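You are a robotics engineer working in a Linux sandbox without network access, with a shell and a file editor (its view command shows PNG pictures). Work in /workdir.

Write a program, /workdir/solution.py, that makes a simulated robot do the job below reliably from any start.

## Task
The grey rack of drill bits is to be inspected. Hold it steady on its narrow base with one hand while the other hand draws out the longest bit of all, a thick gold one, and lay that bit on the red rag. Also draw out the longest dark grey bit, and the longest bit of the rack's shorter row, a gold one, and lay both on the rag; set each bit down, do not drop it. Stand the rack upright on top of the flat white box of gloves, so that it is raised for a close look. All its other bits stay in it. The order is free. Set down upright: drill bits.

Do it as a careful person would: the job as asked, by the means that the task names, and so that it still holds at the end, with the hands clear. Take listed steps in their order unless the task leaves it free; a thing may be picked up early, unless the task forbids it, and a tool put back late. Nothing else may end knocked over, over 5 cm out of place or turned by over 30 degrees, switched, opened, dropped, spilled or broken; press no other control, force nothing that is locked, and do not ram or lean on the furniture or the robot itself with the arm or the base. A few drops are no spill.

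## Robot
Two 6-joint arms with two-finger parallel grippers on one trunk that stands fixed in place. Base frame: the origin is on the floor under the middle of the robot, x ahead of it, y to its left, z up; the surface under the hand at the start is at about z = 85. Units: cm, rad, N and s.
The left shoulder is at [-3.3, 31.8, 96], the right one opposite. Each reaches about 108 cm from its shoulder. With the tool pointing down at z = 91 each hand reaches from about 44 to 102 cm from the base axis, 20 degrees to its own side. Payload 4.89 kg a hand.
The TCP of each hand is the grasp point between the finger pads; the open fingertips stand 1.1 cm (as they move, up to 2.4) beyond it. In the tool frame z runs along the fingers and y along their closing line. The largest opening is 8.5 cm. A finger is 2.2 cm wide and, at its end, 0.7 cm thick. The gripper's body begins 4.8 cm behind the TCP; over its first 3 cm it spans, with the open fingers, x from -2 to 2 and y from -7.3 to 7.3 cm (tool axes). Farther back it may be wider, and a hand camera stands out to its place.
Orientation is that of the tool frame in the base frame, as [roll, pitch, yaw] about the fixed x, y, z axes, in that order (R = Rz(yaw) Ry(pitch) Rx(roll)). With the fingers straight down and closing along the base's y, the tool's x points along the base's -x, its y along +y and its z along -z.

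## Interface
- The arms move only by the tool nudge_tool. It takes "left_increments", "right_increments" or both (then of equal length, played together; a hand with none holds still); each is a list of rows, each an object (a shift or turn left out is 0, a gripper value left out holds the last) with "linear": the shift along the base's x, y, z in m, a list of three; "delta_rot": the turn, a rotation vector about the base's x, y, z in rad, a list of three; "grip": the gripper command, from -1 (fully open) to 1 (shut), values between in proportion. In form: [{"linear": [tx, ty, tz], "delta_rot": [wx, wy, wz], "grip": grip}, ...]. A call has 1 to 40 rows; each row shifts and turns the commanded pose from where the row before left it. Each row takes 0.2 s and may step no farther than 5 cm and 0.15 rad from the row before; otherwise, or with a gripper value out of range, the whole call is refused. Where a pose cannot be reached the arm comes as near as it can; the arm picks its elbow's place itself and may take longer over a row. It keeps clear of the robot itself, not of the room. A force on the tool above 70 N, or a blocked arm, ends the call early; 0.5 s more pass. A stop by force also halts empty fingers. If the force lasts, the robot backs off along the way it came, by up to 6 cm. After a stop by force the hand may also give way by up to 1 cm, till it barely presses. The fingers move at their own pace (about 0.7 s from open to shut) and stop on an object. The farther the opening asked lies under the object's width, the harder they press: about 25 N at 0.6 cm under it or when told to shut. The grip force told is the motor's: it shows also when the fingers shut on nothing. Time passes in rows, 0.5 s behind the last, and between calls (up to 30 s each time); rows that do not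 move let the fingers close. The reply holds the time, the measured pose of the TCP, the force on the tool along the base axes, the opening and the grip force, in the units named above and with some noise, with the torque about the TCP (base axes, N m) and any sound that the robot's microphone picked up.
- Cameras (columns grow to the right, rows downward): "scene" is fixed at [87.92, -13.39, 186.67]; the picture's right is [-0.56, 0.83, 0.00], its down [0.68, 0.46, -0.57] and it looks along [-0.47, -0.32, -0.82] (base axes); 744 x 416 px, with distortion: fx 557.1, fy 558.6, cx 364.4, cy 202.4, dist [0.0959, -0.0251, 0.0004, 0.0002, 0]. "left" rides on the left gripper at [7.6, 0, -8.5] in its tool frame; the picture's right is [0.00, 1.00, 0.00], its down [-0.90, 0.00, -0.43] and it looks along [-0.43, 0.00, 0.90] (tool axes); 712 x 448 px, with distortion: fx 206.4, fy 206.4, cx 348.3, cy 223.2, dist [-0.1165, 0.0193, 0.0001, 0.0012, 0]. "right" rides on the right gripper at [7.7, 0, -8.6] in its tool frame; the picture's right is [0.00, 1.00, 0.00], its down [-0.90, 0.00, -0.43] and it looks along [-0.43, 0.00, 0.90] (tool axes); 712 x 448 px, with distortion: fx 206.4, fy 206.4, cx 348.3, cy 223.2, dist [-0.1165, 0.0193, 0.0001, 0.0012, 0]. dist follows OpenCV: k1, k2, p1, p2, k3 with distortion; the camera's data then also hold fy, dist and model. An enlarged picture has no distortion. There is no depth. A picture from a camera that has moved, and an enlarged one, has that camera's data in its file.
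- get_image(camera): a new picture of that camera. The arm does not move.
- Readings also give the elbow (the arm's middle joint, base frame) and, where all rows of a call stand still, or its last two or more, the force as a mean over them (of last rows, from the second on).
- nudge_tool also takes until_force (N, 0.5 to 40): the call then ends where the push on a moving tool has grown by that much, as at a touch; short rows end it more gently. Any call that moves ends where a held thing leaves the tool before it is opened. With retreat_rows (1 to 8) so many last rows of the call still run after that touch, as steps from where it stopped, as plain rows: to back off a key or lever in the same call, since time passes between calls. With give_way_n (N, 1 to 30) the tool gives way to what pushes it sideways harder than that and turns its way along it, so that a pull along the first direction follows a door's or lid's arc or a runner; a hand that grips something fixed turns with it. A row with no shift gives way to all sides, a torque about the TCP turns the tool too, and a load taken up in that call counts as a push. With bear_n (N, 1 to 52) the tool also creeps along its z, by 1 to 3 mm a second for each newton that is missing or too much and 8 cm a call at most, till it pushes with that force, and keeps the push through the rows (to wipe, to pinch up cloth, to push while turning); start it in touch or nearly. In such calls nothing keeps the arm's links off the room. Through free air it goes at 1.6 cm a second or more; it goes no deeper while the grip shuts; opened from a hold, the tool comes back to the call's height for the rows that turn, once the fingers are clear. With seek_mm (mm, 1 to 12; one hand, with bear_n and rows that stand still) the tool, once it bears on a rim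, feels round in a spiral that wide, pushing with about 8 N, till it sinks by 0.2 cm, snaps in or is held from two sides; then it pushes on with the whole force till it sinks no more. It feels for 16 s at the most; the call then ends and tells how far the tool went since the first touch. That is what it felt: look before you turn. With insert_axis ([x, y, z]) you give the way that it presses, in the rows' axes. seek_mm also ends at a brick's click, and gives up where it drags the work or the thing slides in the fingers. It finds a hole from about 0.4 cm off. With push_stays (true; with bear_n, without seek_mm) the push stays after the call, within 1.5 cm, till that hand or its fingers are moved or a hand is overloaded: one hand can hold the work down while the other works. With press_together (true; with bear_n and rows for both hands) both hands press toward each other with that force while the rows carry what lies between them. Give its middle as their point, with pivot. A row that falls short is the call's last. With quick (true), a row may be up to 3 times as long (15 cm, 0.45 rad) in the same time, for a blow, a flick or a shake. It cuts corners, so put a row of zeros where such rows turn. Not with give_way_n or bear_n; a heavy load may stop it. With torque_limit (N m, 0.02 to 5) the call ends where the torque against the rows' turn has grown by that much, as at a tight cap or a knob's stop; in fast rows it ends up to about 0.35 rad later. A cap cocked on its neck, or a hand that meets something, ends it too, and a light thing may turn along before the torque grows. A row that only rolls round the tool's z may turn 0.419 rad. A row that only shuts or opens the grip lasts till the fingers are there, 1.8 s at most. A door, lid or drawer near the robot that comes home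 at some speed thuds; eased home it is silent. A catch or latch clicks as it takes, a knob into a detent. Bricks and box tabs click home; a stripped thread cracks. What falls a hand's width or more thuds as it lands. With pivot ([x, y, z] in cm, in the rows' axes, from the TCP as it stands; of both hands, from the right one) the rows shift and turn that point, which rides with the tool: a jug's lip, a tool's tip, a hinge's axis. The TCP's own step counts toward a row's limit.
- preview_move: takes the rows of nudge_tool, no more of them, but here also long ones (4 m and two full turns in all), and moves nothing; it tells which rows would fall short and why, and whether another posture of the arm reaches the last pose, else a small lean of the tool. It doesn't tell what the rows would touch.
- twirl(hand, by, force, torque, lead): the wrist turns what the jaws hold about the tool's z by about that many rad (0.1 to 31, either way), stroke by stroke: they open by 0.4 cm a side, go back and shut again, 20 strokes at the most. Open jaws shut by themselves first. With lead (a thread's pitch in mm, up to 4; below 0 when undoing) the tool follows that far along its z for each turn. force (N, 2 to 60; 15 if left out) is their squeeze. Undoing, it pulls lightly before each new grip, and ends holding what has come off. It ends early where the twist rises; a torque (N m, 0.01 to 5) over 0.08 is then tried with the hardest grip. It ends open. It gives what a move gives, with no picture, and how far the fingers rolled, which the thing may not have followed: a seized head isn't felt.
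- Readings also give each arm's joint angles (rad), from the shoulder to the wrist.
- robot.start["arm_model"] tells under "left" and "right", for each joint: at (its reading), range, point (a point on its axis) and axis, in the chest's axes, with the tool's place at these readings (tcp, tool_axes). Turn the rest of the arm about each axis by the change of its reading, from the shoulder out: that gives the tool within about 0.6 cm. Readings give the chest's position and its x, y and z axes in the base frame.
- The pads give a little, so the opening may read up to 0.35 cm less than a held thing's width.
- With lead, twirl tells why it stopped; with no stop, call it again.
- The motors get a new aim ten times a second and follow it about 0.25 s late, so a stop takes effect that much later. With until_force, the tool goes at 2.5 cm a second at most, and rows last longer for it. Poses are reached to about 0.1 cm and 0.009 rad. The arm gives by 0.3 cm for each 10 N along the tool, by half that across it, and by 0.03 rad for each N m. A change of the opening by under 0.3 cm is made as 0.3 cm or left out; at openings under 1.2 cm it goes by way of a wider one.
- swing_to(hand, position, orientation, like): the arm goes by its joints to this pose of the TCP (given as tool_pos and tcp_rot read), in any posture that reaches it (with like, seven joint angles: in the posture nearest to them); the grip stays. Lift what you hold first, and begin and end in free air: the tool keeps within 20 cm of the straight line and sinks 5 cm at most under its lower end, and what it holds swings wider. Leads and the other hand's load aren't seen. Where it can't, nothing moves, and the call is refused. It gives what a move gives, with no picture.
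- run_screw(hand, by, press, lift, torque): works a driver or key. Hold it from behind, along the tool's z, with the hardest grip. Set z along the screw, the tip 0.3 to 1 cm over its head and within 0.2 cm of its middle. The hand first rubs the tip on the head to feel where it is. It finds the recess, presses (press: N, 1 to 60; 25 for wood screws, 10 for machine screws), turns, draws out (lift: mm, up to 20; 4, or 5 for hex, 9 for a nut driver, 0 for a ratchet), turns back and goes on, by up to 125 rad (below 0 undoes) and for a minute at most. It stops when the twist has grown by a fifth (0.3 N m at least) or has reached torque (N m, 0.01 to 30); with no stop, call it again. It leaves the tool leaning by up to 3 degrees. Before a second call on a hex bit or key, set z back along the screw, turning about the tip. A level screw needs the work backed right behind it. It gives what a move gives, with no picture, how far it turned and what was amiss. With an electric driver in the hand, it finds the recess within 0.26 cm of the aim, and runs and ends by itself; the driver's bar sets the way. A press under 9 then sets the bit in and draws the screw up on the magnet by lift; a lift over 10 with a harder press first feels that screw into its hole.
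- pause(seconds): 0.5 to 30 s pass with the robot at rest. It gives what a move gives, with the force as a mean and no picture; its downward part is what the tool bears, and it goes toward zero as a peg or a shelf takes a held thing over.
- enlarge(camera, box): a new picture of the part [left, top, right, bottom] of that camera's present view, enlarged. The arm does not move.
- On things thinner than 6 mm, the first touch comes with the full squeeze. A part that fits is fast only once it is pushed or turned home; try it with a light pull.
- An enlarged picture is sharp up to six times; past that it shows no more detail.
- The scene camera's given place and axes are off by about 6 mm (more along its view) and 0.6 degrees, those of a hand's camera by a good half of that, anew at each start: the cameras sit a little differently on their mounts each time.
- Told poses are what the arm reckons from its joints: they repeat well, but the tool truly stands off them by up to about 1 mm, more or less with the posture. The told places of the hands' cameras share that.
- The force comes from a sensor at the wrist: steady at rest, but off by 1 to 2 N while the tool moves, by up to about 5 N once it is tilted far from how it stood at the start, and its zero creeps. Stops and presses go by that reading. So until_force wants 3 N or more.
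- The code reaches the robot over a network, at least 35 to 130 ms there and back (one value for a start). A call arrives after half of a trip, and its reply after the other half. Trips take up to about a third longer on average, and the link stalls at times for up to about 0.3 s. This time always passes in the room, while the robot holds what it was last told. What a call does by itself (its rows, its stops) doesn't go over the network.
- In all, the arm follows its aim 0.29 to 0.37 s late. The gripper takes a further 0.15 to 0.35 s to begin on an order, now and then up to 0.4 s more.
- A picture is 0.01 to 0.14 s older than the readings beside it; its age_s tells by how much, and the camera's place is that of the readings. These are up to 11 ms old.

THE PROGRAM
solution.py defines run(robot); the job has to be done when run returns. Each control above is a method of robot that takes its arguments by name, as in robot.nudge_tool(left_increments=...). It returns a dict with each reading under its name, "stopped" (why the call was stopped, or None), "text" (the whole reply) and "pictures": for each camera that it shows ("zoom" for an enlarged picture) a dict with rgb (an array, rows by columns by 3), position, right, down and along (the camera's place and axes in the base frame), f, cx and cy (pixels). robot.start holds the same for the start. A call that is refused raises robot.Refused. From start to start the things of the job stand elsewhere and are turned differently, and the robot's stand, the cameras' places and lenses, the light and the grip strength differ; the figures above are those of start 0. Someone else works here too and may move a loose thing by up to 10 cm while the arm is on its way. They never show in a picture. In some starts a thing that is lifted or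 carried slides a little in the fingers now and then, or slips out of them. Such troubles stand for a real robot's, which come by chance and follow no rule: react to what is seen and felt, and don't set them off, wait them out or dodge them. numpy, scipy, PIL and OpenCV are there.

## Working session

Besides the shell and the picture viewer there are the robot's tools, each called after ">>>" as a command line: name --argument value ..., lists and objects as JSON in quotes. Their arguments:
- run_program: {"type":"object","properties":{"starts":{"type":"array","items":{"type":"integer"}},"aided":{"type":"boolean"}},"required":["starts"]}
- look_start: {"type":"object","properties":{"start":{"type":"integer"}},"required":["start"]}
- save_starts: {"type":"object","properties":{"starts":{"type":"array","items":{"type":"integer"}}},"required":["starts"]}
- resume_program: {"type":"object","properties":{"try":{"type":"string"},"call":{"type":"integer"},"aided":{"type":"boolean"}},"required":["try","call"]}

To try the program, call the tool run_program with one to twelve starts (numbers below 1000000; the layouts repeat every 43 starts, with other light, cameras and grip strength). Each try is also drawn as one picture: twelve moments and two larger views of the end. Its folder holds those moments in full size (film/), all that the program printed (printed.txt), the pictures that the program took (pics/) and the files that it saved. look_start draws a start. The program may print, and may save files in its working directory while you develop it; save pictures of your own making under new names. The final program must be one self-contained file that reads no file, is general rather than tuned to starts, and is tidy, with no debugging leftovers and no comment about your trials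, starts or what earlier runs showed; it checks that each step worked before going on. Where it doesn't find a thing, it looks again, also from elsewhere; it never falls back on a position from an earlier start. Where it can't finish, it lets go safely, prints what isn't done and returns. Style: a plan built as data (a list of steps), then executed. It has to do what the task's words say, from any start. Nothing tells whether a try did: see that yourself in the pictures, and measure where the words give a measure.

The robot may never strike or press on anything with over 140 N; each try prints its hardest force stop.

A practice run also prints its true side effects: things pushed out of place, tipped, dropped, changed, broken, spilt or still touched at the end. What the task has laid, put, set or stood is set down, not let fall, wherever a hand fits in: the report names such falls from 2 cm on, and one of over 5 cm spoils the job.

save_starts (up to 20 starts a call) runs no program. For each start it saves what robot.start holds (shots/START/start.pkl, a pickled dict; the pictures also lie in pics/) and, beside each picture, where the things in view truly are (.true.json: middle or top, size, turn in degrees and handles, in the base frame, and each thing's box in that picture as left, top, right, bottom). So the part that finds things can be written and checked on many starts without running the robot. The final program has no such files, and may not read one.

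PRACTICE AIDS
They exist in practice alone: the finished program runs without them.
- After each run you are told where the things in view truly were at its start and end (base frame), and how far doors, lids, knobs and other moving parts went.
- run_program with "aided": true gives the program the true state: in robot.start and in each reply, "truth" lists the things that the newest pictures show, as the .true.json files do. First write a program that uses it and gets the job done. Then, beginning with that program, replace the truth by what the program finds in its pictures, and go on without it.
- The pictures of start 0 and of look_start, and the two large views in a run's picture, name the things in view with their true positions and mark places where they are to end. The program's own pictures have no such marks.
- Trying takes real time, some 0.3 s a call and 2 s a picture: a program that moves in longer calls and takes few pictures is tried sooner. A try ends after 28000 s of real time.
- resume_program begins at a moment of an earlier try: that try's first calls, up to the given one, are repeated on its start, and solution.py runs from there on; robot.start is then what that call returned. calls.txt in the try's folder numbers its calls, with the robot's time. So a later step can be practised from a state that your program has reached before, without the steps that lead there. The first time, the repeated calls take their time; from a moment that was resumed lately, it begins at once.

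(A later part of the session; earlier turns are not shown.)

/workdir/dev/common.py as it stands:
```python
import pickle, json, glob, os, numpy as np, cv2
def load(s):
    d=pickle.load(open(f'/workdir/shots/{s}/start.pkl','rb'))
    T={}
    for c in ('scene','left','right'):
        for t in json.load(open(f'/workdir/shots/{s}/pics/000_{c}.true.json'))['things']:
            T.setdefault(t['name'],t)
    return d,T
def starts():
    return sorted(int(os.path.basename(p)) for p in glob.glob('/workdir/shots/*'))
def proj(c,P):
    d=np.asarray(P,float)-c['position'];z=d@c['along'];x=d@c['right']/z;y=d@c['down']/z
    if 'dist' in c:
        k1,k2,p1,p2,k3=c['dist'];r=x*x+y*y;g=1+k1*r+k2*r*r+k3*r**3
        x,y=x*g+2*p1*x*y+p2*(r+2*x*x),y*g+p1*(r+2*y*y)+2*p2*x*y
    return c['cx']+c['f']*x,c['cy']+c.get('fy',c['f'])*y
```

View /workdir/dev/out/z.png

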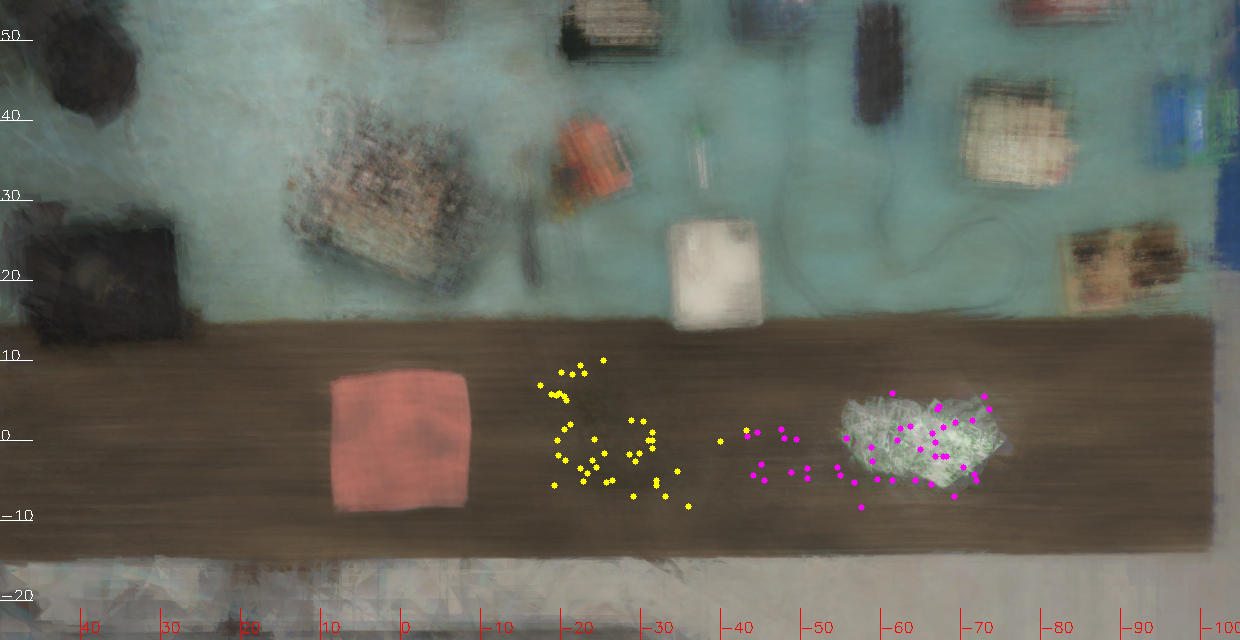

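```bash
cd /workdir/dev; cat > p1_head.py <<'E'
"""Draw three bits from the drill rack, lay them on the rag, stand the rack on the glove box.

Lengths are in cm and angles in degrees. A tool pose is [x, y, z, azimuth, dip]: the jaws
close on a level line, and the fingers point toward the azimuth, dip below level. Past a dip
of 90 they point back the other way, with the hand's camera underneath.
"""
from collections import namedtuple
from dataclasses import dataclass, replace
from itertools import product

import cv2
import numpy as np
from scipy.optimize import least_squares
from scipy.spatial.transform import Rotation

BENCH = 85.0
HOLDER, DRAWER = "right", "left"

# The rack's frame: origin under its middle, x along the rows from the long bits to the
# short ones, y from the short row toward the lid.
RACK_SIZE = (13.6, 8.2, 17.6)
LID_Y, LID_THICK, LID_TOP = 3.3, 1.5, 16.4
BASE_Y, BASE_DEPTH = -0.15, 7.8
RACK_WEIGHT = 9.5
BOX_SIZE = (21.5, 12.2, 6.6)
RAG_SIZE = (17.0, 17.0, 0.2)

Bit = namedtuple("Bit", "name x y foot top thick grip_z lane")
LONGEST = Bit("longest bit", -5.04, -0.49, 3.8, 17.6, 1.0, 15.9, -3.5)
DARK = Bit("longest dark grey bit", -3.6, -0.49, 3.8, 17.2, 0.95, 15.7, 0.0)
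SHORT_ROW = Bit("longest bit of the short row", -5.2, -2.7, 3.1, 14.1, 0.68, 12.4, 3.5)
BITS = (LONGEST, DARK, SHORT_ROW)
HOLE_DEPTH = 4.8

FULL_OPENING = 8.5
CAMERA_PLACE = np.array([7.65, 0.0, -8.55])
CAMERA_TILT = 25.6
AZIMUTH_RANGE = (-45.0, 405.0)


class Trouble(Exception):
    """A step did not work out."""


# ---------------------------------------------------------------- geometry

def wrap(angle, period=360.0):
    return (angle + period / 2) % period - period / 2


def heading(angle):
    return np.array([np.cos(np.radians(angle)), np.sin(np.radians(angle)), 0.0])


def turn_z(angle):
    return np.column_stack([heading(angle), heading(angle + 90), [0.0, 0.0, 1.0]])


def tool_axes(pose):
    """The tool's x, y, z as columns, for one pose or an array of them."""
    azimuth, dip = np.radians(pose[..., 3]), np.radians(pose[..., 4])
    ca, sa, cd, sd = np.cos(azimuth), np.sin(azimuth), np.cos(dip), np.sin(dip)
    x = np.stack([ca * sd, sa * sd, cd], -1)
    z = np.stack([ca * cd, sa * cd, -sd], -1)
    return np.stack([x, np.cross(z, x), z], -1)


def shifted(pose, shift):
    return np.r_[pose[:3] + shift, pose[3:]]


def raised(pose, by):
    return shifted(pose, [0.0, 0.0, by])


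def backed(pose, by):
    return shifted(pose, -by * tool_axes(pose)[:, 2])


def fingertip(opening):
    """How far the fingertips stand beyond the TCP at this opening."""
    return np.sqrt(5.75 ** 2 - (opening / 2 - 0.57) ** 2) - 3.33


def sample(waypoints, step=1.5, turn=5.0):
    """Poses along straight lines through the waypoints."""
    poses = [np.array(waypoints[:1])]
    for a, b in zip(waypoints, waypoints[1:]):
        count = int(max(np.linalg.norm(b[:3] - a[:3]) / step, np.abs(b[3:] - a[3:]).max() / turn)) + 1
        poses.append(np.linspace(a, b, count + 1)[1:])
    return np.vstack(poses)


@dataclass(frozen=True)
class Thing:
    """An upright block: the middle of its foot, its turn and its size."""
    x: float
    y: float
    z: float
    yaw: float
    size: tuple

    @property
    def foot(self):
        return np.array([self.x, self.y, self.z])

    def world(self, points):
        return np.asarray(points, float) @ turn_z(self.yaw).T + self.foot

    def local(self, points):
        return (np.asarray(points, float) - self.foot) @ turn_z(self.yaw)

    def distance(self, points):
        half = np.array(self.size) / 2
        beyond = np.abs(self.local(points) - [0, 0, half[2]]) - half
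        return np.linalg.norm(np.maximum(beyond, 0), axis=-1) + np.minimum(beyond.max(-1), 0)

    def outline(self, margin=0.0, count=8):
        """Points round the foot."""
        a, b = self.size[0] / 2 + margin, self.size[1] / 2 + margin
        corners = np.array([[a, b, 0], [-a, b, 0], [-a, -b, 0], [a, -b, 0]])
        sides = np.linspace(corners, np.roll(corners, -1, 0), count, endpoint=False)
        return self.world(sides.reshape(-1, 3))

    def gap(self, other):
        """The level distance between two things."""
        return replace(other, z=self.z - other.size[2] / 2).distance(self.outline()).min()


# ---------------------------------------------------------------- the arms

def hand_spheres(opening):
    """Spheres (x, y, z, radius) in the tool frame that cover the gripper and the wrist."""
    tip, side = fingertip(opening), opening / 2
    spheres = [(0, 0, -6.6, 2.0), (-4.0, 0, -9.9, 2.2), (8.0, 0, -9.6, 2.0), (5.0, 0, -11.3, 1.0)]
    spheres += [(0, 0, z, 3.9) for z in (-12.5, -15.0, -17.5, -20.0, -23.0, -26.0)]
    for s in (-1, 1):
        spheres += [(x, s * (side + 0.6), tip - back, 0.7) for x in (-0.45, 0.45) for back in (0.6, 1.8, 3.0)]
        spheres += [(0, s * (side + 1.6), tip - 5.0, 1.5), (0, s * (side / 2 + 3.7), tip - 7.2, 1.7),
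                    (0, s * 5.6, tip - 9.2, 1.5), (0, s * 2.4, -8.0, 2.0)]
    return np.array(spheres)


class Arm:
    """The posture of one arm, elbow up and wrist unflipped, for given tool poses."""

    def __init__(self, start, hand):
        model = start["arm_model"][hand]
        joints = [0, 1, 3, 4, 5, 6]
        point, axis = np.array(model["point"])[joints], np.array(model["axis"])[joints]
        self.limits = np.array(model["range"])[joints]
        self.mirror = np.array([1.0, 1.0 if hand == "right" else -1.0, 1.0])
        self.base = (point[0] + start["chest position"]) * self.mirror
        across = axis[1] * self.mirror[1]
        self.offsets = (point[1:5] - point[0]) @ across
        self.upper, self.fore = np.linalg.norm(np.cross(np.diff(point[1:4], axis=0), across), axis=1)
        self.link = abs((point[5] - point[4]) @ axis[4])
        self.tool = abs((np.array(model["tcp"]) - point[4]) @ axis[5])

    def solve(self, poses):
        """Each pose's distance from the joints' limits (rad; negative if out of reach), and the links' spheres."""
        axes = tool_axes(poses)
        x, z = axes[..., 0] * self.mirror, axes[..., 2] * self.mirror
        up = np.array([0.0, 0.0, 1.0])
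        wrist = poses[:, :3] * self.mirror - self.tool * z - self.base
        radius = np.hypot(wrist[:, 0], wrist[:, 1])
        pan = np.arctan2(wrist[:, 1], wrist[:, 0]) - np.arcsin(np.minimum(self.offsets[3] / radius, 1))
        out = np.stack([np.cos(pan), np.sin(pan), 0 * pan], -1)
        across = np.cross(up, out)
        link = np.cross(z, across)
        link /= np.linalg.norm(link, axis=1, keepdims=True)
        bend = wrist - self.link * link
        ahead, above = (bend * out).sum(1), bend[:, 2]
        cosine = (ahead ** 2 + above ** 2 - self.upper ** 2 - self.fore ** 2) / (2 * self.upper * self.fore)
        elbow = np.arccos(np.clip(cosine, -1, 1))
        lift = np.arctan2(ahead, above) - np.arctan2(self.fore * np.sin(elbow), self.upper + self.fore * np.cos(elbow))
        pitch = lift + elbow + np.arctan2(link[:, 2], (link * out).sum(1))
        side = np.arccos((z * across).sum(1))
        roll = np.arctan2((np.cross(x, link) * z).sum(1), -(link * x).sum(1))
        level_roll = pan + np.radians(180 - poses[:, 3]) * self.mirror[1]
        roll = level_roll + wrap(roll - level_roll, 2 * np.pi)
        angles = np.stack([pan, lift, elbow, pitch, side, roll], -1)
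        slack = np.minimum(angles - self.limits[:, 0], self.limits[:, 1] - angles).min(1)
        slack = np.minimum.reduce([slack, np.sin(side) - 0.3, elbow - 0.3, (radius - self.offsets[3] - 6) / 20])

        joint = self.upper * (np.sin(lift)[:, None] * out + np.cos(lift)[:, None] * up)
        shoulder, inner = self.offsets[0] * across, self.offsets[1] * across
        end = bend + (self.offsets[2] - self.offsets[3]) * across
        parts = [(0 * joint - 10 * up, 0 * joint, 2, 7.5), (shoulder, joint + shoulder, 6, 6.5),
                 (joint + inner, end, 8, 5.0), (end, bend, 3, 4.8), (bend - 2 * link, wrist, 3, 4.3)]
        centres = np.concatenate([np.linspace(a, b, count, axis=1) for a, b, count, _ in parts], 1)
        radii = np.concatenate([[size] * count for _, _, count, size in parts])
        return slack, (centres + self.base) * self.mirror, radii, angles

    def body(self, poses, opening, load=None):
        """Slack, sphere centres and radii of the arm, the hand and what it holds."""
        slack, centres, radii, _ = self.solve(poses)
        hand = hand_spheres(opening) if load is None else np.vstack([hand_spheres(opening), load])
        placed = poses[:, None, :3] + np.einsum("nij,kj->nki", tool_axes(poses), hand[:, :3])
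        return slack, np.concatenate([centres, placed], 1), np.r_[radii, hand[:, 3]]

    def clearance(self, poses, opening, things=(), other=None, load=None, floor=BENCH):
        """Each pose's least distance from the bench, the things, the other arm and its own shoulder."""
        slack, centres, radii = self.body(poses, opening, load)
        gaps = [(centres[:, 8:, 2] - floor - radii[8:]).min(1), sphere_gap(centres[:, 19:], radii[19:], centres[:, :8], radii[:8])]
        gaps += [(thing.distance(centres) - radii).min(1) for thing in things]
        if other is not None:
            gaps.append(sphere_gap(centres, radii, *other))
        return np.where(slack > 0.08, np.min(gaps, 0), -99.0)


def sphere_gap(centres, radii, others, other_radii):
    apart = np.linalg.norm(centres[:, :, None] - others[:, None], axis=-1)
    return (apart - radii[:, None] - other_radii).min((1, 2))


# ---------------------------------------------------------------- where the hands go

def lid_pose(rack, azimuth):
    """Pinching the lid from above, over the rack's middle."""
    return np.r_[rack.world([-0.4, LID_Y, LID_TOP - 0.7]), azimuth, 90.0]


def base_pose(rack):
    """Clamping the base at the end with the short bits."""
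    return np.r_[rack.world([5.0, BASE_Y, 3.0]), (rack.yaw + 180) % 360, 33.0]


def bit_pose(rack, bit):
    """Holding a bit near its point with the fingertips, from the end of its row."""
    pose = np.r_[rack.world([bit.x, bit.y, bit.grip_z]), (rack.yaw + 186) % 360, 174.0]
    return backed(pose, fingertip(bit.thick) - 0.68)


def lay_pose(rag, bit, azimuth):
    """Holding that bit level on its own lane of the rag, shank toward the azimuth."""
    middle = rag.foot + bit.lane * heading(azimuth - 90) + [0, 0, RAG_SIZE[2] + 0.8]
    held = middle - (bit.grip_z - (bit.foot + bit.top) / 2) * heading(azimuth)
    return backed(np.r_[held, azimuth, 84.0], fingertip(bit.thick) - 0.68)


def view_pose(target, azimuth, slope, distance):
    """The camera looks at the target from that azimuth, slope below level, with the fingers out of the way."""
    pose = np.array([0.0, 0.0, 0.0, azimuth, 180 - slope - (CAMERA_TILT - 20)])
    camera = target + distance * (np.cos(np.radians(slope)) * heading(azimuth) + [0, 0, np.sin(np.radians(slope))])
    return shifted(pose, camera - tool_axes(pose) @ CAMERA_PLACE)
E
cat > t_plan.py <<'E'
from common import *
exec(open('p1_head.py').read())
np.set_printoptions(precision=2,suppress=True,linewidth=170)
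d,T=load(0)
for h in('left','right'):
    a=Arm(d,h);print(a.offsets,a.upper,a.fore,a.link,a.tool)
    print(a.solve(np.array([d[h+'_tool_pos']+[180,90]]))[3],d[h+'_joint angles'])
print(Arm(d,'left').solve(np.array([[45,-30,101,270,25.]]))[3],Arm(d,'right').solve(np.array([[45,-40,90,90,35.]]))[3],fingertip(8.5),fingertip(1),fingertip(0))
for s in [0,8,14,42,28,4,5,10,41,1]:
    d,T=load(s);L,R=Arm(d,'left'),Arm(d,'right')
    b=T['box of nitrile gloves'];box=Thing(*b['centre'][:2],85,b['yaw'],BOX_SIZE);rag=Thing(*T['shop rag']['centre'][:2],85,0,RAG_SIZE)
    print('start',s,'box',box.foot-rag.foot,box.yaw,'rag',rag.foot)
    for yaw in range(-150,-20,15):
        best=(-999,)
        for dx,dy in product((-4,-1,2,5),(-15,-17,-19,-21,-23,-26)):
            rack=Thing(rag.x+dx,rag.y+dy,85,yaw,RACK_SIZE)
            g=min(rack.gap(rag)+1.5,rack.gap(box))
            if g<2:continue
            hp=base_pose(rack);P=sample([backed(hp,7),hp])
            _,c,r=R.body(hp[None],7.8)
            c1=R.clearance(P,8.5,[box],floor=80).min()
            dp=np.array([p for bt in BITS for p in(bit_pose(rack,bt),backed(bit_pose(rack,bt),6),raised(bit_pose(rack,bt),6))])
            c2=L.clearance(dp,2,[box],(c,r)).min()
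            c3=L.clearance(np.array([lay_pose(rag,bt,180) for bt in BITS]),2,[box,rack],(c,r),floor=80).min()
            best=max(best,(round(min(g,c1,c2,c3),1),dx,dy,round(g,1),round(c1,1),round(c2,1),round(c3,1)))
        print('  ',yaw,np.array(best),end='')
    print()
E
python3 t_plan.py
```

```text
[13.8  0.7  0.7 13.4] 42.49584781923533 39.195667735545676 10.004164000000001 24.200715999999996
[[0.74 0.18 1.21 1.39 1.57 0.74]] [0.744, 0.183, 0.0, 1.211, 1.395, 1.571, 0.744]
[13.8  0.7  0.7 13.4] 42.494632151815985 39.19492943667495 9.990327999999996 24.196401999999996
[[-0.55 -0.31  1.82  1.51  1.57 -0.55]] [-0.55, -0.309, 0.0, 1.824, 1.515, 1.571, -0.548]
[[0.7  0.68 1.61 3.24 0.8  2.67]] [[-0.75  0.13  2.21  1.57  0.93  0.55]] 1.0881557238286659 2.4195738972553436 2.3916780755299403
start 0 box [  5.4 -73.    0. ] 77.0 rag [ 48.3 -19.2  85. ]
   -150 [-99.    5.  -17.    3.1 -99.  -99.    0.7]   -135 [-99.    5.  -17.    2.3   5.2 -99.   -0.8]   -120 [-99.    5.  -17.    2.1   6.7 -99.   -0.9]   -105 [ -0.9   5.  -23.    8.4   6.7  -0.9   5.2]   -90 [ -1.    5.  -17.    3.2   6.7  -1.   -0.4]   -75 [ -1.1   5.  -17.    2.4   6.7  -1.1  -1. ]   -60 [ -1.1   5.  -17.    2.1   6.7  -1.1  -0.7]   -45 [ -1.1   5.  -17.    2.3   6.7  -1.1   0.8]   -30 [ -3.    5.  -17.    3.    6.7  -3.    1.8]
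start 8 box [ -4.4 -44.2   0. ] 33.0 rag [ 43.3 -19.2  85. ]
   -150 [-99.    5.  -17.    3.1 -99.  -99.    0.7]   -135 [-99.    5.  -17.    2.3   2.1 -99.   -0.8]   -120 [-99.    5.  -17.    2.1   0.8 -99.   -0.9]   -105 [ -0.9  -1.  -17.    2.4  -0.1  -0.9   1.3]   -90 [ -1.1   5.  -17.    3.2  -0.6  -1.1  -0.4]   -75 [ -1.1   5.  -17.    2.4   1.2  -1.1  -1. ]   -60 [ -1.1   5.  -17.    2.1   3.7  -1.1  -0.7]   -45 [ -1.1   5.  -17.    2.3   6.5  -1.1   0.8]   -30 [ -3.9   5.  -17.    3.    6.7  -3.9   1.8]
start 14 box [  0.9 -44.7   0. ] 90.0 rag [ 48.3 -19.2  85. ]
   -150 [-99.    5.  -17.    3.1 -99.  -99.    0.7]   -135 [-99.    5.  -17.    2.3   2.  -99.   -0.8]   -120 [-99.    5.  -17.    2.1  -1.3 -99.   -0.9]   -105 [ -0.9  -4.  -17.    2.4   0.9  -0.9   3.5]   -90 [ -2.2   5.  -17.    3.2  -2.2  -1.   -0.4]   -75 [ -1.1   5.  -17.    2.4   0.1  -1.1  -1. ]   -60 [ -1.1   5.  -17.    2.1   1.2  -1.1  -0.7]   -45 [ -1.1   5.  -17.    2.3   3.2  -1.1   0.8]   -30 [ -3.    5.  -17.    3.    6.   -3.    1.8]
start 42 box [ -5.  -45.5   0. ] -26.0 rag [ 48.3 -14.2  85. ]
   -150 [-99.    5.  -17.    3.1 -99.  -99.    0.7]   -135 [-99.    5.  -17.    2.3   2.2 -99.   -0.8]   -120 [-99.    5.  -17.    2.1   1.2 -99.   -0.9]   -105 [ -3.    2.  -26.    7.   -3.   -0.9   5.2]   -90 [ -1.    5.  -17.    3.2   3.   -1.   -0.4]   -75 [ -1.1   5.  -17.    2.4   5.8  -1.1  -1. ]   -60 [ -1.1   5.  -17.    2.1   6.7  -1.1  -0.7]   -45 [ -1.1   5.  -17.    2.3   6.7  -1.1   0.8]   -30 [ -1.1   5.  -17.    3.    6.7  -1.1   1.8]
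start 28 box [  1.3 -47.7   0. ] 178.0 rag [ 48.3 -24.2  85. ]
   -150 [-99.    5.  -17.    3.1 -99.  -99.    0.7]   -135 [-99.    5.  -17.    2.3   6.7 -99.   -0.8]   -120 [-99.    5.  -17.    2.1   4.1 -99.   -0.9]   -105 [ -0.9   5.  -19.    4.4   0.8  -0.9   1.5]   -90 [ -1.1   5.  -17.    3.2   1.8  -1.1  -0.4]   -75 [ -1.1   5.  -17.    2.4   2.6  -1.1  -1. ]   -60 [ -1.1   5.  -17.    2.1   5.4  -1.1  -0.7]   -45 [ -1.1   5.  -17.    2.3   6.7  -1.1   0.8]   -30 [ -6.7   5.  -17.    3.    6.7  -6.7   1.8]
start 4 box [  0.2 -48.1   0. ] 165.0 rag [ 48.3 -19.2  85. ]
   -150 [-99.    5.  -17.    3.1 -99.  -99.    0.7]   -135 [-99.    5.  -17.    2.3   5.2 -99.   -0.8]   -120 [-99.    5.  -17.    2.1   2.9 -99.   -0.9]   -105 [ -0.9   2.  -21.    6.4  -0.7  -0.9   4.3]   -90 [ -1.    5.  -17.    3.2   2.8  -1.   -0.4]   -75 [ -1.1   5.  -17.    2.4   4.8  -1.1  -1. ]   -60 [ -1.1   5.  -17.    2.1   6.7  -1.1  -0.7]   -45 [ -1.1   5.  -17.    2.3   6.7  -1.1   0.8]   -30 [ -3.    5.  -17.    3.    6.7  -3.    1.8]
start 5 box [  0.4 -43.4   0. ] 167.0 rag [ 48.3 -19.2  85. ]
   -150 [-99.    5.  -17.    3.1 -99.  -99.    0.7]   -135 [-99.    5.  -17.    2.3   1.9 -99.   -0.8]   -120 [-99.    5.  -17.    2.1  -0.2 -99.   -0.9]   -105 [ -1.4  -4.  -17.    2.4  -1.4  -0.9   3.5]   -90 [ -1.    5.  -17.    3.2  -0.4  -1.   -0.4]   -75 [ -1.1   5.  -17.    2.4   0.6  -1.1  -1. ]   -60 [ -1.1   5.  -17.    2.1   3.7  -1.1  -0.7]   -45 [ -1.1   5.  -17.    2.3   6.2  -1.1   0.8]   -30 [ -3.    5.  -17.    3.    6.7  -3.    1.8]
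start 10 box [ -4.8 -50.9   0. ] 154.0 rag [ 48.3 -14.2  85. ]
   -150 [-99.    5.  -17.    3.1 -99.  -99.    0.7]   -135 [-99.    5.  -17.    2.3   3.1 -99.   -0.8]   -120 [-99.    5.  -17.    2.1   5.5 -99.   -0.9]   -105 [ -1.2  -4.  -23.    8.4  -1.2  -0.9   5.2]   -90 [ -1.    5.  -17.    3.2   6.7  -1.   -0.4]   -75 [ -1.1   5.  -17.    2.4   6.7  -1.1  -1. ]   -60 [ -1.1   5.  -17.    2.1   6.7  -1.1  -0.7]   -45 [ -1.1   5.  -17.    2.3   6.7  -1.1   0.8]   -30 [ -1.   -4.  -17.    3.    6.7  -1.    5.2]
start 41 box [ -8.4 -57.7   0. ] -90.0 rag [ 53.3 -24.2  85. ]
   -150 [-99.    5.  -17.    3.1   3.9 -99.    0.7]   -135 [-99.    5.  -17.    2.3   6.7 -99.   -0.8]   -120 [-99.    5.  -17.    2.1   6.7 -99.   -0.9]   -105 [ -0.9   5.  -21.    6.4   3.8  -0.9   3.5]   -90 [ -1.    5.  -17.    3.2   6.7  -1.   -0.4]   -75 [ -1.1   5.  -17.    2.4   6.7  -1.1  -1. ]   -60 [ -1.1   5.  -17.    2.1   6.7  -1.1  -0.7]   -45 [ -1.1   5.  -17.    2.3   6.7  -1.1   0.8]   -30 [ -4.5   5.  -17.    3.    6.7  -4.5   1.8]
start 1 box [  1.7 -63.8   0. ] -145.0 rag [ 53.3 -24.2  85. ]
   -150 [-99.    5.  -17.    3.1   3.9 -99.    0.7]   -135 [-99.    5.  -17.    2.3   6.7 -99.   -0.8]   -120 [-99.    5.  -17.    2.1   6.7 -99.   -0.9]   -105 [ -0.9   5.  -21.    6.4   6.7  -0.9   3.5]   -90 [ -1.1   5.  -17.    3.2   6.7  -1.1  -0.4]   -75 [ -1.1   5.  -17.    2.4   6.7  -1.1  -1. ]   -60 [ -1.1   5.  -17.    2.1   6.7  -1.1  -0.7]   -45 [ -1.1   5.  -17.    2.3   6.7  -1.1   0.8]   -30 [ -4.5   5.  -17.    3.    6.7  -4.5   1.8]
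```

```bash
cd /workdir/dev; python3 - <<'E'
s=open('p1_head.py').read()
s=s.replace('''Bit = namedtuple("Bit", "name x y foot top thick grip_z lane")
LONGEST = Bit("longest bit", -5.04, -0.49, 3.8, 17.6, 1.0, 15.9, -3.5)
DARK = Bit("longest dark grey bit", -3.6, -0.49, 3.8, 17.2, 0.95, 15.7, 0.0)
SHORT_ROW = Bit("longest bit of the short row", -5.2, -2.7, 3.1, 14.1, 0.68, 12.4, 3.5)
''','''Bit = namedtuple("Bit", "name x y foot top thick grip_z dip lane")
LONGEST = Bit("longest bit", -5.04, -0.49, 3.8, 17.6, 1.0, 15.9, 168.0, 0.0)
DARK = Bit("longest dark grey bit", -3.6, -0.49, 3.8, 17.2, 0.95, 15.7, 168.0, -3.4)
SHORT_ROW = Bit("longest bit of the short row", -5.2, -2.7, 3.1, 14.1, 0.68, 12.4, 160.0, 3.4)
''')
s=s.replace('''(rack.yaw + 186) % 360, 174.0]
    return backed(pose, fingertip(bit.thick) - 0.68)''','''(rack.yaw + 186) % 360, bit.dip]
    return backed(pose, fingertip(bit.thick) - OVERREACH)''')
s=s.replace('''azimuth, 84.0], fingertip(bit.thick) - 0.68)''','''azimuth, bit.dip - 90], fingertip(bit.thick) - OVERREACH)''')
s=s.replace('HOLE_DEPTH = 4.8\n','HOLE_DEPTH = 4.8\nOVERREACH = 0.62\n').replace('AZIMUTH_RANGE = (-45.0, 405.0)\n','')
a=s.index('    def clearance(');b=s.index('def sphere_gap')
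s=s[:a]+'''    def clearance(self, poses, opening, things=(), other=None, load=None):
        """Each pose's least distance from the bench, the things, the other arm and its own shoulder."""
        slack, centres, radii = self.body(poses, opening, load)
        links = (centres[:, 8:22, 2] - BENCH - radii[8:22]).min(1) - 1.2
        hand = (centres[:, 22:, 2] - BENCH - radii[22:]).min(1)
        gaps = [links, np.where(hand < -0.8, hand, 99.0),
                sphere_gap(centres[:, 19:], radii[19:], centres[:, :8], radii[:8])]
        gaps += [(thing.distance(centres) - radii).min(1) for thing in things]
        if other is not None:
            gaps.append(sphere_gap(centres, radii, *other))
        return np.where(slack > 0.08, np.min(gaps, 0), -99.0)


'''+s[b:]
open('p1_head.py','w').write(s)
E
cat > p3_motion.py <<'E'


# ---------------------------------------------------------------- moving

class Rig:
    """The two arms: their latest readings, straight moves, and moves round obstacles."""

    def __init__(self, robot):
        self.robot = robot
        self.reading = robot.start
        self.arms = {hand: Arm(robot.start, hand) for hand in (HOLDER, DRAWER)}
        self.load = {HOLDER: None, DRAWER: None}

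    def position(self, hand):
        return np.array(self.reading[hand + "_tool_pos"])

    def axes(self, hand):
        return Rotation.from_euler("xyz", self.reading[hand + "_tcp_rot"]).as_matrix()

    def opening(self, hand):
        return self.reading[hand + "_grip_width"]

    def pose(self, hand):
        axes, angles = self.axes(hand), self.reading[hand + "_joint angles"]
        rough = 180 + np.degrees(angles[0] - angles[6]) * self.arms[hand].mirror[1]
        azimuth = rough + wrap(np.degrees(np.arctan2(axes[0, 1], -axes[1, 1])) - rough)
        return np.r_[self.position(hand), azimuth, 90 + np.degrees(np.arctan2(-axes[2, 0], -axes[2, 2]))]

    def force(self, hand):
        self.reading = self.robot.pause(seconds=0.6)
        return np.array(self.reading[hand + "_force"])

    def send(self, hand, rows, **options):
        """Plays the rows; returns why they were cut short, if they were."""
        for first in range(0, len(rows), 40):
            self.reading = self.robot.nudge_tool(**{hand + "_increments": rows[first:first + 40]}, **options)
            if self.reading["stopped"]:
                return self.reading["stopped"]
        return None

    def rows_to(self, hand, goal, step, turn):
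        """Rows along the straight line to the goal that start and end gently."""
        start = self.pose(hand)
        span = max(np.linalg.norm(goal[:3] - start[:3]) / step, np.linalg.norm(goal[3:] - start[3:]) / turn)
        count = int(np.ceil(span)) + (2 if span > 1 else 0) or 1
        pace = np.minimum(np.minimum(np.arange(1, count + 1), np.arange(count, 0, -1)), 3.0)
        poses = start + np.outer(np.cumsum(pace) / pace.sum(), goal - start)
        axes = np.concatenate([[self.axes(hand)], tool_axes(poses)])
        turns = Rotation.from_matrix(axes[1:] @ axes[:-1].transpose(0, 2, 1)).as_rotvec()
        shifts = np.diff(np.vstack([start[:3], poses[:, :3]]), axis=0) / 100
        return [{"linear": shift.tolist(), "delta_rot": twist.tolist()} for shift, twist in zip(shifts, turns)]

    def move(self, hand, goal, step=4.0, turn=7.0):
        stopped = self.send(hand, self.rows_to(hand, goal, step, turn) + [{"linear": [0, 0, 0]}])
        if stopped:
            raise Trouble(f"the {hand} hand was stopped: {stopped}")
        miss = self.pose(hand) - goal
        if np.linalg.norm(miss[:3]) > 1.0 or np.abs(miss[3:]).max() > 4:
            raise Trouble(f"the {hand} hand fell short of its aim")

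    def feel(self, hand, goal, force, step=0.4):
        """Goes toward the goal till something pushes back; returns why it stopped, if it did."""
        return self.send(hand, self.rows_to(hand, goal, step, 7.0), until_force=force)

    def grip(self, hand, opening):
        self.send(hand, [{"grip": float(np.clip(1 - 2 * opening / FULL_OPENING, -1, 1))}])

    def spheres(self, hand, pose=None, opening=None):
        pose = self.pose(hand) if pose is None else pose
        return self.arms[hand].body(pose[None], self.opening(hand) if opening is None else opening)[1:]

    def clearance(self, hand, poses, things):
        other = self.spheres(DRAWER if hand == HOLDER else HOLDER)
        return self.arms[hand].clearance(poses, self.opening(hand), things, other, self.load[hand])

    def route(self, hand, goal, things):
        """The simplest way to the goal that keeps clear of everything, or None."""
        start = self.pose(hand)
        wanted = min(2.0, self.clearance(hand, np.array([start, goal]), things).min() - 0.3)
        if self.clearance(hand, goal[None], things)[0] < 0.2:
            return None
        ways = [[start, goal]]
        for height in BENCH + np.array([12.0, 18.0, 24.0, 30.0, 38.0]):
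            a, b = raised(start, max(height - start[2], 0)), raised(goal, max(height - goal[2], 0))
            ways += [[start, a, b, goal], [start, a, np.r_[a[:3], b[3:]], b, goal], [start, a, np.r_[b[:3], a[3:]], b, goal],
                     [start, a, np.r_[a[:4], 90.0], np.r_[b[:4], 90.0], b, goal]]
        gaps = []
        for way in ways:
            gaps.append(self.clearance(hand, sample(way), things).min())
            if gaps[-1] >= wanted:
                return way
        return ways[int(np.argmax(gaps))] if max(gaps) > 0.5 else None

    def travel(self, hand, goal, things, step=4.0, turn=7.0):
        way = self.route(hand, goal, things)
        if way is None:
            raise Trouble(f"no clear way for the {hand} hand")
        for previous, waypoint in zip(way, way[1:]):
            if np.abs(waypoint - previous).max() > 0.02:
                self.move(hand, waypoint, step, turn)
E
cat > e4.py <<'E'

import json
def rack_load(rack,pose):
    pts=rack.world([[x,y,z] for x in(-5,-1.7,1.7,5) for y in(-2.3,2.3) for z in(1.8,5.5,9)])
    return np.c_[(pts-pose[:3])@tool_axes(pose),np.full(len(pts),2.0)]
def bit_load(bit):
    pose=bit_pose(Thing(0,0,0,0,RACK_SIZE),bit)
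    pts=np.linspace([bit.x,bit.y,bit.foot+.5],[bit.x,bit.y,bit.top-.5],10)
    return np.c_[(pts-pose[:3])@tool_axes(pose),np.full(10,0.6)]
def run(robot):
    g=Rig(robot); H,D=HOLDER,DRAWER; log=[]; out=open('log.txt','w')
    np.set_printoptions(precision=2,suppress=True,linewidth=170)
    def say(*a): print(round(g.reading['t'],1),*a,file=out,flush=True)
    mv=g.move
    def move(h,goal,step=4.0,turn=7.0):
        try: mv(h,goal,step,turn)
        finally: say('  move',h,goal,'err',g.pose(h)-goal,'F',g.reading[h+'_force'],'T',g.reading[h+'_wrist_torque'],g.opening(h),g.reading['stopped'])
    g.move=move
    T={}
    def note(r):
        for t in r['truth']: T[t['name']]=t
    note(robot.start)
    def shot(h,target=None,tag=''):
        if target is None: r=robot.get_image(camera=h); p=r['pictures'][h]
        else:
            ax=g.axes(h);c=robot.start['pictures'][h];t=np.radians(CAMERA_TILT)
            d=(target-g.position(h))@ax-CAMERA_PLACE; z=d@[-np.sin(t),0,np.cos(t)]
            u=c['cx']+c['f']*d[1]/z;v=c['cy']+c['f']*(d@[-np.cos(t),0,-np.sin(t)])/z;hh=min(v,c['f']*12/z)
            r=robot.enlarge(camera=h,box=[int(u-1.59*hh),int(v-hh),int(u+1.59*hh),int(v+hh)]);p=r['pictures']['zoom']
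        note(r)
        if h!='scene': log.append(dict(tag=tag,hand=h,pos=p['position'].tolist(),tool=g.position(h).tolist(),axes=g.axes(h).tolist(),opening=g.opening(h),truth=r['truth'])); json.dump(log,open('log.json','w'))
    def true_rack():
        t=T['drill index'];return Thing(*t['centre'][:2],round(t['foot_top_z'][0],1),t['yaw'],RACK_SIZE)
    def tell(*names):
        shot('scene')
        for n in names: say('   ',T[n])
    b=T['box of nitrile gloves'];box=Thing(*b['centre'][:2],85,b['yaw'],BOX_SIZE);rag=Thing(*T['shop rag']['centre'][:2],85,0,RAG_SIZE)
    rack=true_rack();clutter=Thing(rag.x+45,0,85,0,(60,300,6))
    g.travel(H,view_pose(np.array([46,-55,85.]),180,90,45),[rack,box]);shot(H,tag='survey')
    g.travel(D,view_pose(np.array([46,-5,85.]),180,90,45),[rack,box]);shot(D,tag='survey')
    best=(-1e9,)
    for yaw,dx,dy in product(range(-105,-20,15),(-4,-2,0,2,4),(-16,-18,-20,-22,-25,-28)):
        s=Thing(rag.x+dx,rag.y+dy,85,yaw,RACK_SIZE);gap=min(s.gap(rag)+1.5,s.gap(box))
        if gap<3:continue
        hp=base_pose(s);o=g.spheres(H,hp,7.8)
        c1=g.arms[H].clearance(sample([backed(hp,7),hp]),8.5,[box,clutter]).min()
        dp=np.array([p for bt in BITS for p in(bit_pose(s,bt),backed(bit_pose(s,bt),6),raised(bit_pose(s,bt),6))])
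        c2=g.arms[D].clearance(dp,2,[box,clutter],o).min()
        best=max(best,(min(gap,c1,c2,4)-0.01*abs(yaw+60)-0.02*np.hypot(s.x-rack.x,s.y-rack.y),gap,c1,c2,s),key=lambda a:a[0])
    say(best);spot=best[-1]
    turn=wrap(spot.yaw-rack.yaw)
    az=min((rack.yaw%180+k for k in(-180,0,180,360)),key=lambda a:max(abs(a-145),abs(a+turn-145)))
    mid=rack.world([0,0,9])
    for a,sl in((60,60),(230,60),(145,75)):
        g.travel(H,view_pose(mid,a,sl,28),[rack,box]);shot(H,mid,'rack')
    lp=lid_pose(rack,az);g.grip(H,2.7)
    g.travel(H,raised(lp,6),[rack,box]);shot(H,tag='hover')
    say(g.feel(H,lp,4),g.pose(H)-lp);g.grip(H,0);say(g.force(H),g.opening(H))
    g.move(H,raised(lp,1.5),0.5);tell('drill index')
    lp2=lid_pose(spot,az+turn)
    g.move(H,raised(lp2,1.5),2,5)
    say(g.feel(H,raised(lp2,-1),7,0.3),g.pose(H)-lp2,g.force(H));tell('drill index')
    g.grip(H,2.7);g.move(H,raised(g.pose(H),6),2);tell('drill index');say(spot)
    rack=true_rack();mid=rack.world([0,0,9]);g.grip(H,9)
    hp=base_pose(rack)
    g.travel(H,backed(hp,7),[rack,box,clutter]);shot(H,tag='prehold')
    say(g.feel(H,hp,4),g.pose(H)-hp);g.grip(H,0);say(g.force(H),g.reading['right_wrist_torque'],g.opening(H));shot(H,tag='hold');tell('drill index')
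    rack=true_rack();things=[rack,box,clutter]
    for a,sl in((rack.yaw+180+70,55),(rack.yaw+180-70,55),(rack.yaw+180,50)):
        g.travel(D,view_pose(mid,a,sl,26),things);shot(D,mid,'rack')
    for bit,name in zip(BITS,('10 mm drill bit','9.5 mm drill bit','6.8 mm drill bit')):
        bp=bit_pose(rack,bit);g.grip(D,bit.thick+1.0)
        g.travel(D,backed(bp,6),things);shot(D,tag='prebit')
        say(g.feel(D,bp,4),g.pose(D)-bp,g.force(D));shot(D,tag='atbit');g.grip(D,0);say('gripped',g.force(D),g.opening(D))
        for k in range(3):
            g.move(D,raised(bp,2*k+2),0.5)
        say(g.force(D));shot(D,tag='drawn');tell(name,'drill index')
        g.move(D,backed(raised(bp,6),6),2)
        g.load[D]=bit_load(bit)
        lay=lay_pose(rag,bit,240)
        g.travel(D,raised(lay,3),things,3,6);shot(D,tag='over');tell(name)
        say(g.feel(D,raised(lay,-1),3,0.25),g.pose(D)-lay,g.force(D));tell(name)
        g.move(D,raised(g.pose(D),0.1));g.grip(D,bit.thick+1.0);g.load[D]=None;tell(name)
        g.move(D,raised(g.pose(D),5),1.5);tell(name)
    g.travel(D,view_pose(rag.foot,180,90,28),things);shot(D,rag.foot,tag='rag')
    g.travel(D,np.array([42,5,118,180,90.]),things)
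    g.grip(H,9);g.move(H,backed(hp,7),1.5);tell('drill index');rack=true_rack()
    turn=wrap(box.yaw-rack.yaw,180)
    az=min((rack.yaw%180+k for k in(-180,0,180,360)),key=lambda a:max(abs(a-145),abs(a+turn-145)))
    g.travel(H,view_pose(box.world([0,0,6.6]),180,90,35),things);shot(H,box.world([0,0,6.6]),tag='box')
    lp=lid_pose(rack,az);g.grip(H,2.7)
    g.travel(H,raised(lp,6),things)
    say(g.feel(H,lp,4),g.pose(H)-lp);g.grip(H,0);say(g.force(H),g.opening(H))
    g.move(H,raised(lp,8.1),1)
    lp2=lid_pose(Thing(box.x,box.y,91.6,rack.yaw+turn,RACK_SIZE),az+turn)
    g.move(H,raised(lp2,1.5),2,5);shot(H,tag='overbox')
    say(g.feel(H,raised(lp2,-1),7,0.3),g.pose(H)-lp2,g.force(H));tell('drill index')
    g.grip(H,2.7);g.move(H,raised(g.pose(H),8),2);tell('drill index')
    mid=true_rack().world([0,0,9]);g.travel(H,view_pose(mid,180,60,30),[true_rack()]);shot(H,mid,'end')
E
cat p1_head.py p3_motion.py e4.py > ../solution.py
```

```text
(no output)
```

>>> run_program --starts '[0]' --aided true

```text
start 0: the program crashed; ended at 62 s after 35 calls; force stops 0; side effects: drill index is still touched; picture: runs/007_start0/film.png
truly, at the start (base frame, cm): drill index middle [44.9, -43.7, 93.2], turned 17.0 degrees; 10 mm drill bit middle [40.3, -45.7, 95.7], turned 101.0 degrees; shop rag middle [48.3, -19.2, 85.1], its own corners [[39.4, -11.0, 85.1], [40.0, -27.7, 85.2], [56.7, -27.2, 85.1], [56.1, -10.5, 85.2]], 100% lying open; 9.5 mm drill bit middle [41.6, -45.2, 95.5], turned 138.0 degrees; 6.8 mm drill bit middle [40.7, -47.8, 93.6], turned 17.0 degrees; box of nitrile gloves middle [53.7, -92.2, 88.3], turned 77.0 degrees; 9 mm drill bit middle [43.0, -44.8, 95.3], turned 175.0 degrees; 8.7 mm drill bit middle [44.2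, -44.4, 95.1], turned -148.0 degrees; 8.5 mm drill bit middle [45.5, -44.1, 95.1], turned -111.0 degrees; 8 mm drill bit middle [46.7, -43.7, 94.8], turned -74.0 degrees; 7.5 mm drill bit middle [47.9, -43.3, 94.6], turned -37.0 degrees; 6.4 mm drill bit middle [42.9, -47.2, 93.5], turned 91.0 degrees; 6 mm drill bit middle [43.9, -46.9, 93.3], turned 128.0 degrees; 5.8 mm drill bit middle [44.9, -46.6, 93.2], turned 165.0 degrees; 7.2 mm drill bit middle [49.1, -43.0, 94.5], turned 0.0 degrees; 5.5 mm drill bit middle [45.8, -46.3, 93.1], turned -158.0 degrees
truly, at the end (base frame, cm): drill index middle [46.1, -41.3, 93.2], turned -60.0 degrees; 10 mm drill bit middle [43.2, -37.1, 95.7], turned 24.0 degrees; shop rag middle [48.3, -19.2, 85.1], its own corners [[39.4, -11.0, 85.1], [40.0, -27.7, 85.2], [56.7, -27.2, 85.1], [56.1, -10.5, 85.2]], 100% lying open; 9.5 mm drill bit middle [43.9, -38.4, 95.5], turned 61.0 degrees; 6.8 mm drill bit middle [41.2, -38.1, 93.6], turned -60.0 degrees; box of nitrile gloves middle [53.7, -92.2, 88.3], turned 77.0 degrees; 4 mm drill bit middle [46.6, -47.5, 92.4], turned -13.0 degrees; 4.2 mm drill bit middle [46.2, -46.8, 92.5], turned -50.0 degrees; 4.5 mm drill bit middle [45.7, -46.0, 92.6], turned -87.0 degrees; 4.8 mm drill bit middle [45.3, -45.2, 92.8], turned -124.0 degrees; 5 mm drill bit middle [44.8, -44.4, 92.8], turned -161.0 degrees; 7 mm drill bit middle [48.3, -46.1, 94.4], turned -40.0 degrees; 7.2 mm drill bit middle [47.8, -45.1, 94.5], turned -77.0 degrees; 5.2 mm drill bit middle [44.3, -43.6, 92.9], turned 162.0 degrees; 7.5 mm drill bit middle [47.2, -44.1, 94.6], turned -114.0 degrees; 5.5 mm drill bit middle [43.9, -42.7, 93.1], turned 125.0 degrees
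Traceback (most recent call last):
  File "solution.py", line 419, in run
    g.travel(D,view_pose(mid,a,sl,26),things);shot(D,mid,'rack')
    ~~~~~~~~^^^^^^^^^^^^^^^^^^^^^^^^^^^^^^^^^
  File "solution.py", line 346, in travel
    raise Trouble(f"no clear way for the {hand} hand")
<run_path>.Trouble: no clear way for the left hand
```

```bash
cd /workdir/runs/007_start0; cut -c1-230 log.txt
```

```text
2.1   move right [ 52.78 -55.   120.74 180.    84.4 ] err [ 0.02  0.03 -0.06  0.01 -0.01] F [-0.3, 0.1, 0.1] T [-0.02, -0.04, 0.0] 8.53 None
4.3   move left [ 52.78  -5.   120.74 180.    84.4 ] err [-0.01  0.05 -0.02 -0.09  0.33] F [0.0, 0.1, 0.9] T [-0.03, -0.03, 0.01] 8.53 None
4.3 (np.float64(3.8071362247914378), np.float64(7.06102725426582), np.float64(4.0674225640441835), np.float64(3.8644424199190155), Thing(x=46.3, y=-41.2, z=85, yaw=-60, size=(13.6, 8.2, 17.6)))
9.7   move right [ 46.65 -40.67 113.62  60.   114.4 ] err [-0.02 -0.09  0.04  0.29 -0.11] F [0.2, -0.7, 0.5] T [0.12, 0.02, 0.02] 8.53 None
16.1   move right [ 42.65 -46.38 113.62 230.   114.4 ] err [-0.01  0.13  0.08 -0.16 -0.22] F [-0.5, 0.4, -0.3] T [-0.03, -0.1, -0.07] 8.53 None
20.0   move right [ 46.29 -44.67 113.86 145.    99.4 ] err [-0.02 -0.02 -0.05 -0.23  0.23] F [-0.5, -0.2, -0.5] T [0.03, -0.08, 0.02] 8.53 None
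24.9   move right [ 43.55 -40.66 106.7  197.    90.  ] err [ 0.01 -0.04  0.02  0.17  0.11] F [0.4, -0.3, 0.1] T [0.05, 0.05, 0.01] 2.67 None
29.2 None [ 0.05 -0.07 -0.04  0.17  0.11]
31.7 [-0.7 -1.   0.1] 1.49
33.8   move right [ 43.55 -40.66 102.2  197.    90.  ] err [ 0.01  0.06 -0.04 -0.   -0.17] F [0.0, 0.0, -10.4] T [0.41, 0.14, -0.01] 1.49 None
33.8     {'name': 'drill index', 'centre': [44.9, -43.8, 94.8], 'size': [13.6, 8.2, 16.5], 'yaw': 17.0, 'tilt': 1, 'foot_top_z': [86.5, 103.2]}
38.3   move right [ 48.96 -39.2  102.2  120.    90.  ] err [ 0.01  0.05 -0.01 -0.02  0.17] F [-0.3, -0.3, -9.8] T [0.25, -0.38, 0.0] 1.49 None
42.0 stopped in row 9 (right hand): the force on the tool changed by as much as was asked; the commanded pose now lies on the row's line, as far along as the tool got [ 0.02 -0.03 -0.01  0.09 -0.11] [ 0.3 -0.2 -9.1]
42.0     {'name': 'drill index', 'centre': [46.2, -41.2, 93.3], 'size': [13.6, 8.2, 16.5], 'yaw': -60.0, 'tilt': 1, 'foot_top_z': [85.0, 101.7]}
45.2   move right [ 48.97 -39.23 106.68 120.09  89.83] err [-0.04  0.01  0.02 -0.    0.17] F [0.3, 0.1, -0.7] T [-0.02, 0.04, -0.01] 2.75 None
45.2     {'name': 'drill index', 'centre': [46.2, -41.2, 93.2], 'size': [13.6, 8.2, 16.5], 'yaw': -60.0, 'tilt': 0, 'foot_top_z': [85.0, 101.5]}
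45.2 Thing(x=46.3, y=-41.2, z=85, yaw=-60, size=(13.6, 8.2, 17.6))
48.1   move right [ 48.93 -39.22 109.   120.09  90.  ] err [ 0.    0.01 -0.09  0.    0.  ] F [0.2, -0.3, -0.6] T [0.04, 0.02, 0.0] 8.53 None
51.2   move right [ 51.51 -50.69 109.   120.    33.  ] err [ 0.09 -0.07  0.05 -0.21  0.1 ] F [-0.4, -0.2, 2.6] T [-0.31, -0.21, -0.11] 8.53 None
53.5   move right [ 51.51 -50.69  91.81 120.    33.  ] err [-0.03  0.06  0.02 -0.18 -0.3 ] F [0.1, -0.7, 2.4] T [-0.25, -0.18, -0.07] 8.53 None
58.3 None [-0.   -0.07  0.03  0.16 -0.01]
61.5 [ 0.1 -0.8  2.3] [-0.22, -0.1, 0.03] 8.15
61.5     {'name': 'drill index', 'centre': [46.1, -41.3, 93.2], 'size': [13.6, 8.2, 16.5], 'yaw': -60.0, 'tilt': 0, 'foot_top_z': [85.0, 101.5]}
```

```bash
cd /workdir/dev; python3 - <<'E'
s=open('p1_head.py').read()
s=s.replace('''LID_Y, LID_THICK, LID_TOP = 3.3, 1.5, 16.4
BASE_Y, BASE_DEPTH = -0.15, 7.8
''','''LID_Y, LID_THICK, LID_TOP = 3.35, 1.5, 16.5
''')
s=s.replace('''rack.world([5.0, BASE_Y, 3.0]), (rack.yaw + 180) % 360, 33.0]
''','''rack.world([5.0, 0.0, 3.2]), (rack.yaw + 180) % 360, 33.0]


def block_pose(rack):
    """Just above the base, where the rack is narrower and the jaws have room to centre it."""
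    return np.r_[rack.world([5.0, 0.25, 6.8]), base_pose(rack)[3:]]
''')
open('p1_head.py','w').write(s)
s=open('e4.py').read()
s=s.replace('''    g.travel(H,backed(hp,7),[rack,box,clutter]);shot(H,tag='prehold')
    say(g.feel(H,hp,4),g.pose(H)-hp);g.grip(H,0)''','''    bp=block_pose(rack)
    g.travel(H,backed(bp,7),[rack,box,clutter]);shot(H,tag='prehold')
    say(g.feel(H,bp,4),g.pose(H)-bp);g.grip(H,0);say('block',g.force(H),g.reading['right_wrist_torque'],g.opening(H));tell('drill index');g.grip(H,9)
    say(g.feel(H,hp,4),g.pose(H)-hp);g.grip(H,0)''')
s=s.replace('''    for a,sl in((rack.yaw+180+70,55),(rack.yaw+180-70,55),(rack.yaw+180,50)):
        g.travel(D''','''    for a,sl in((160,55),(100,50),(40,55),(0,70),(230,75)):
        if g.route(D,view_pose(mid,a,sl,26),things) is None: say('no view',a,sl);continue
        g.travel(D''')
s=s.replace("tell('drill index')\n    g.grip(H,2.7);g.move(H,raised(g.pose(H),6),2)","g.move(H,raised(g.pose(H),-0.15));tell('drill index')\n    g.grip(H,2.7);g.move(H,raised(g.pose(H),6),2)")
open('e4.py','w').write(s)
E
cat p1_head.py p3_motion.py e4.py > ../solution.py
```

```text
(no output)
```

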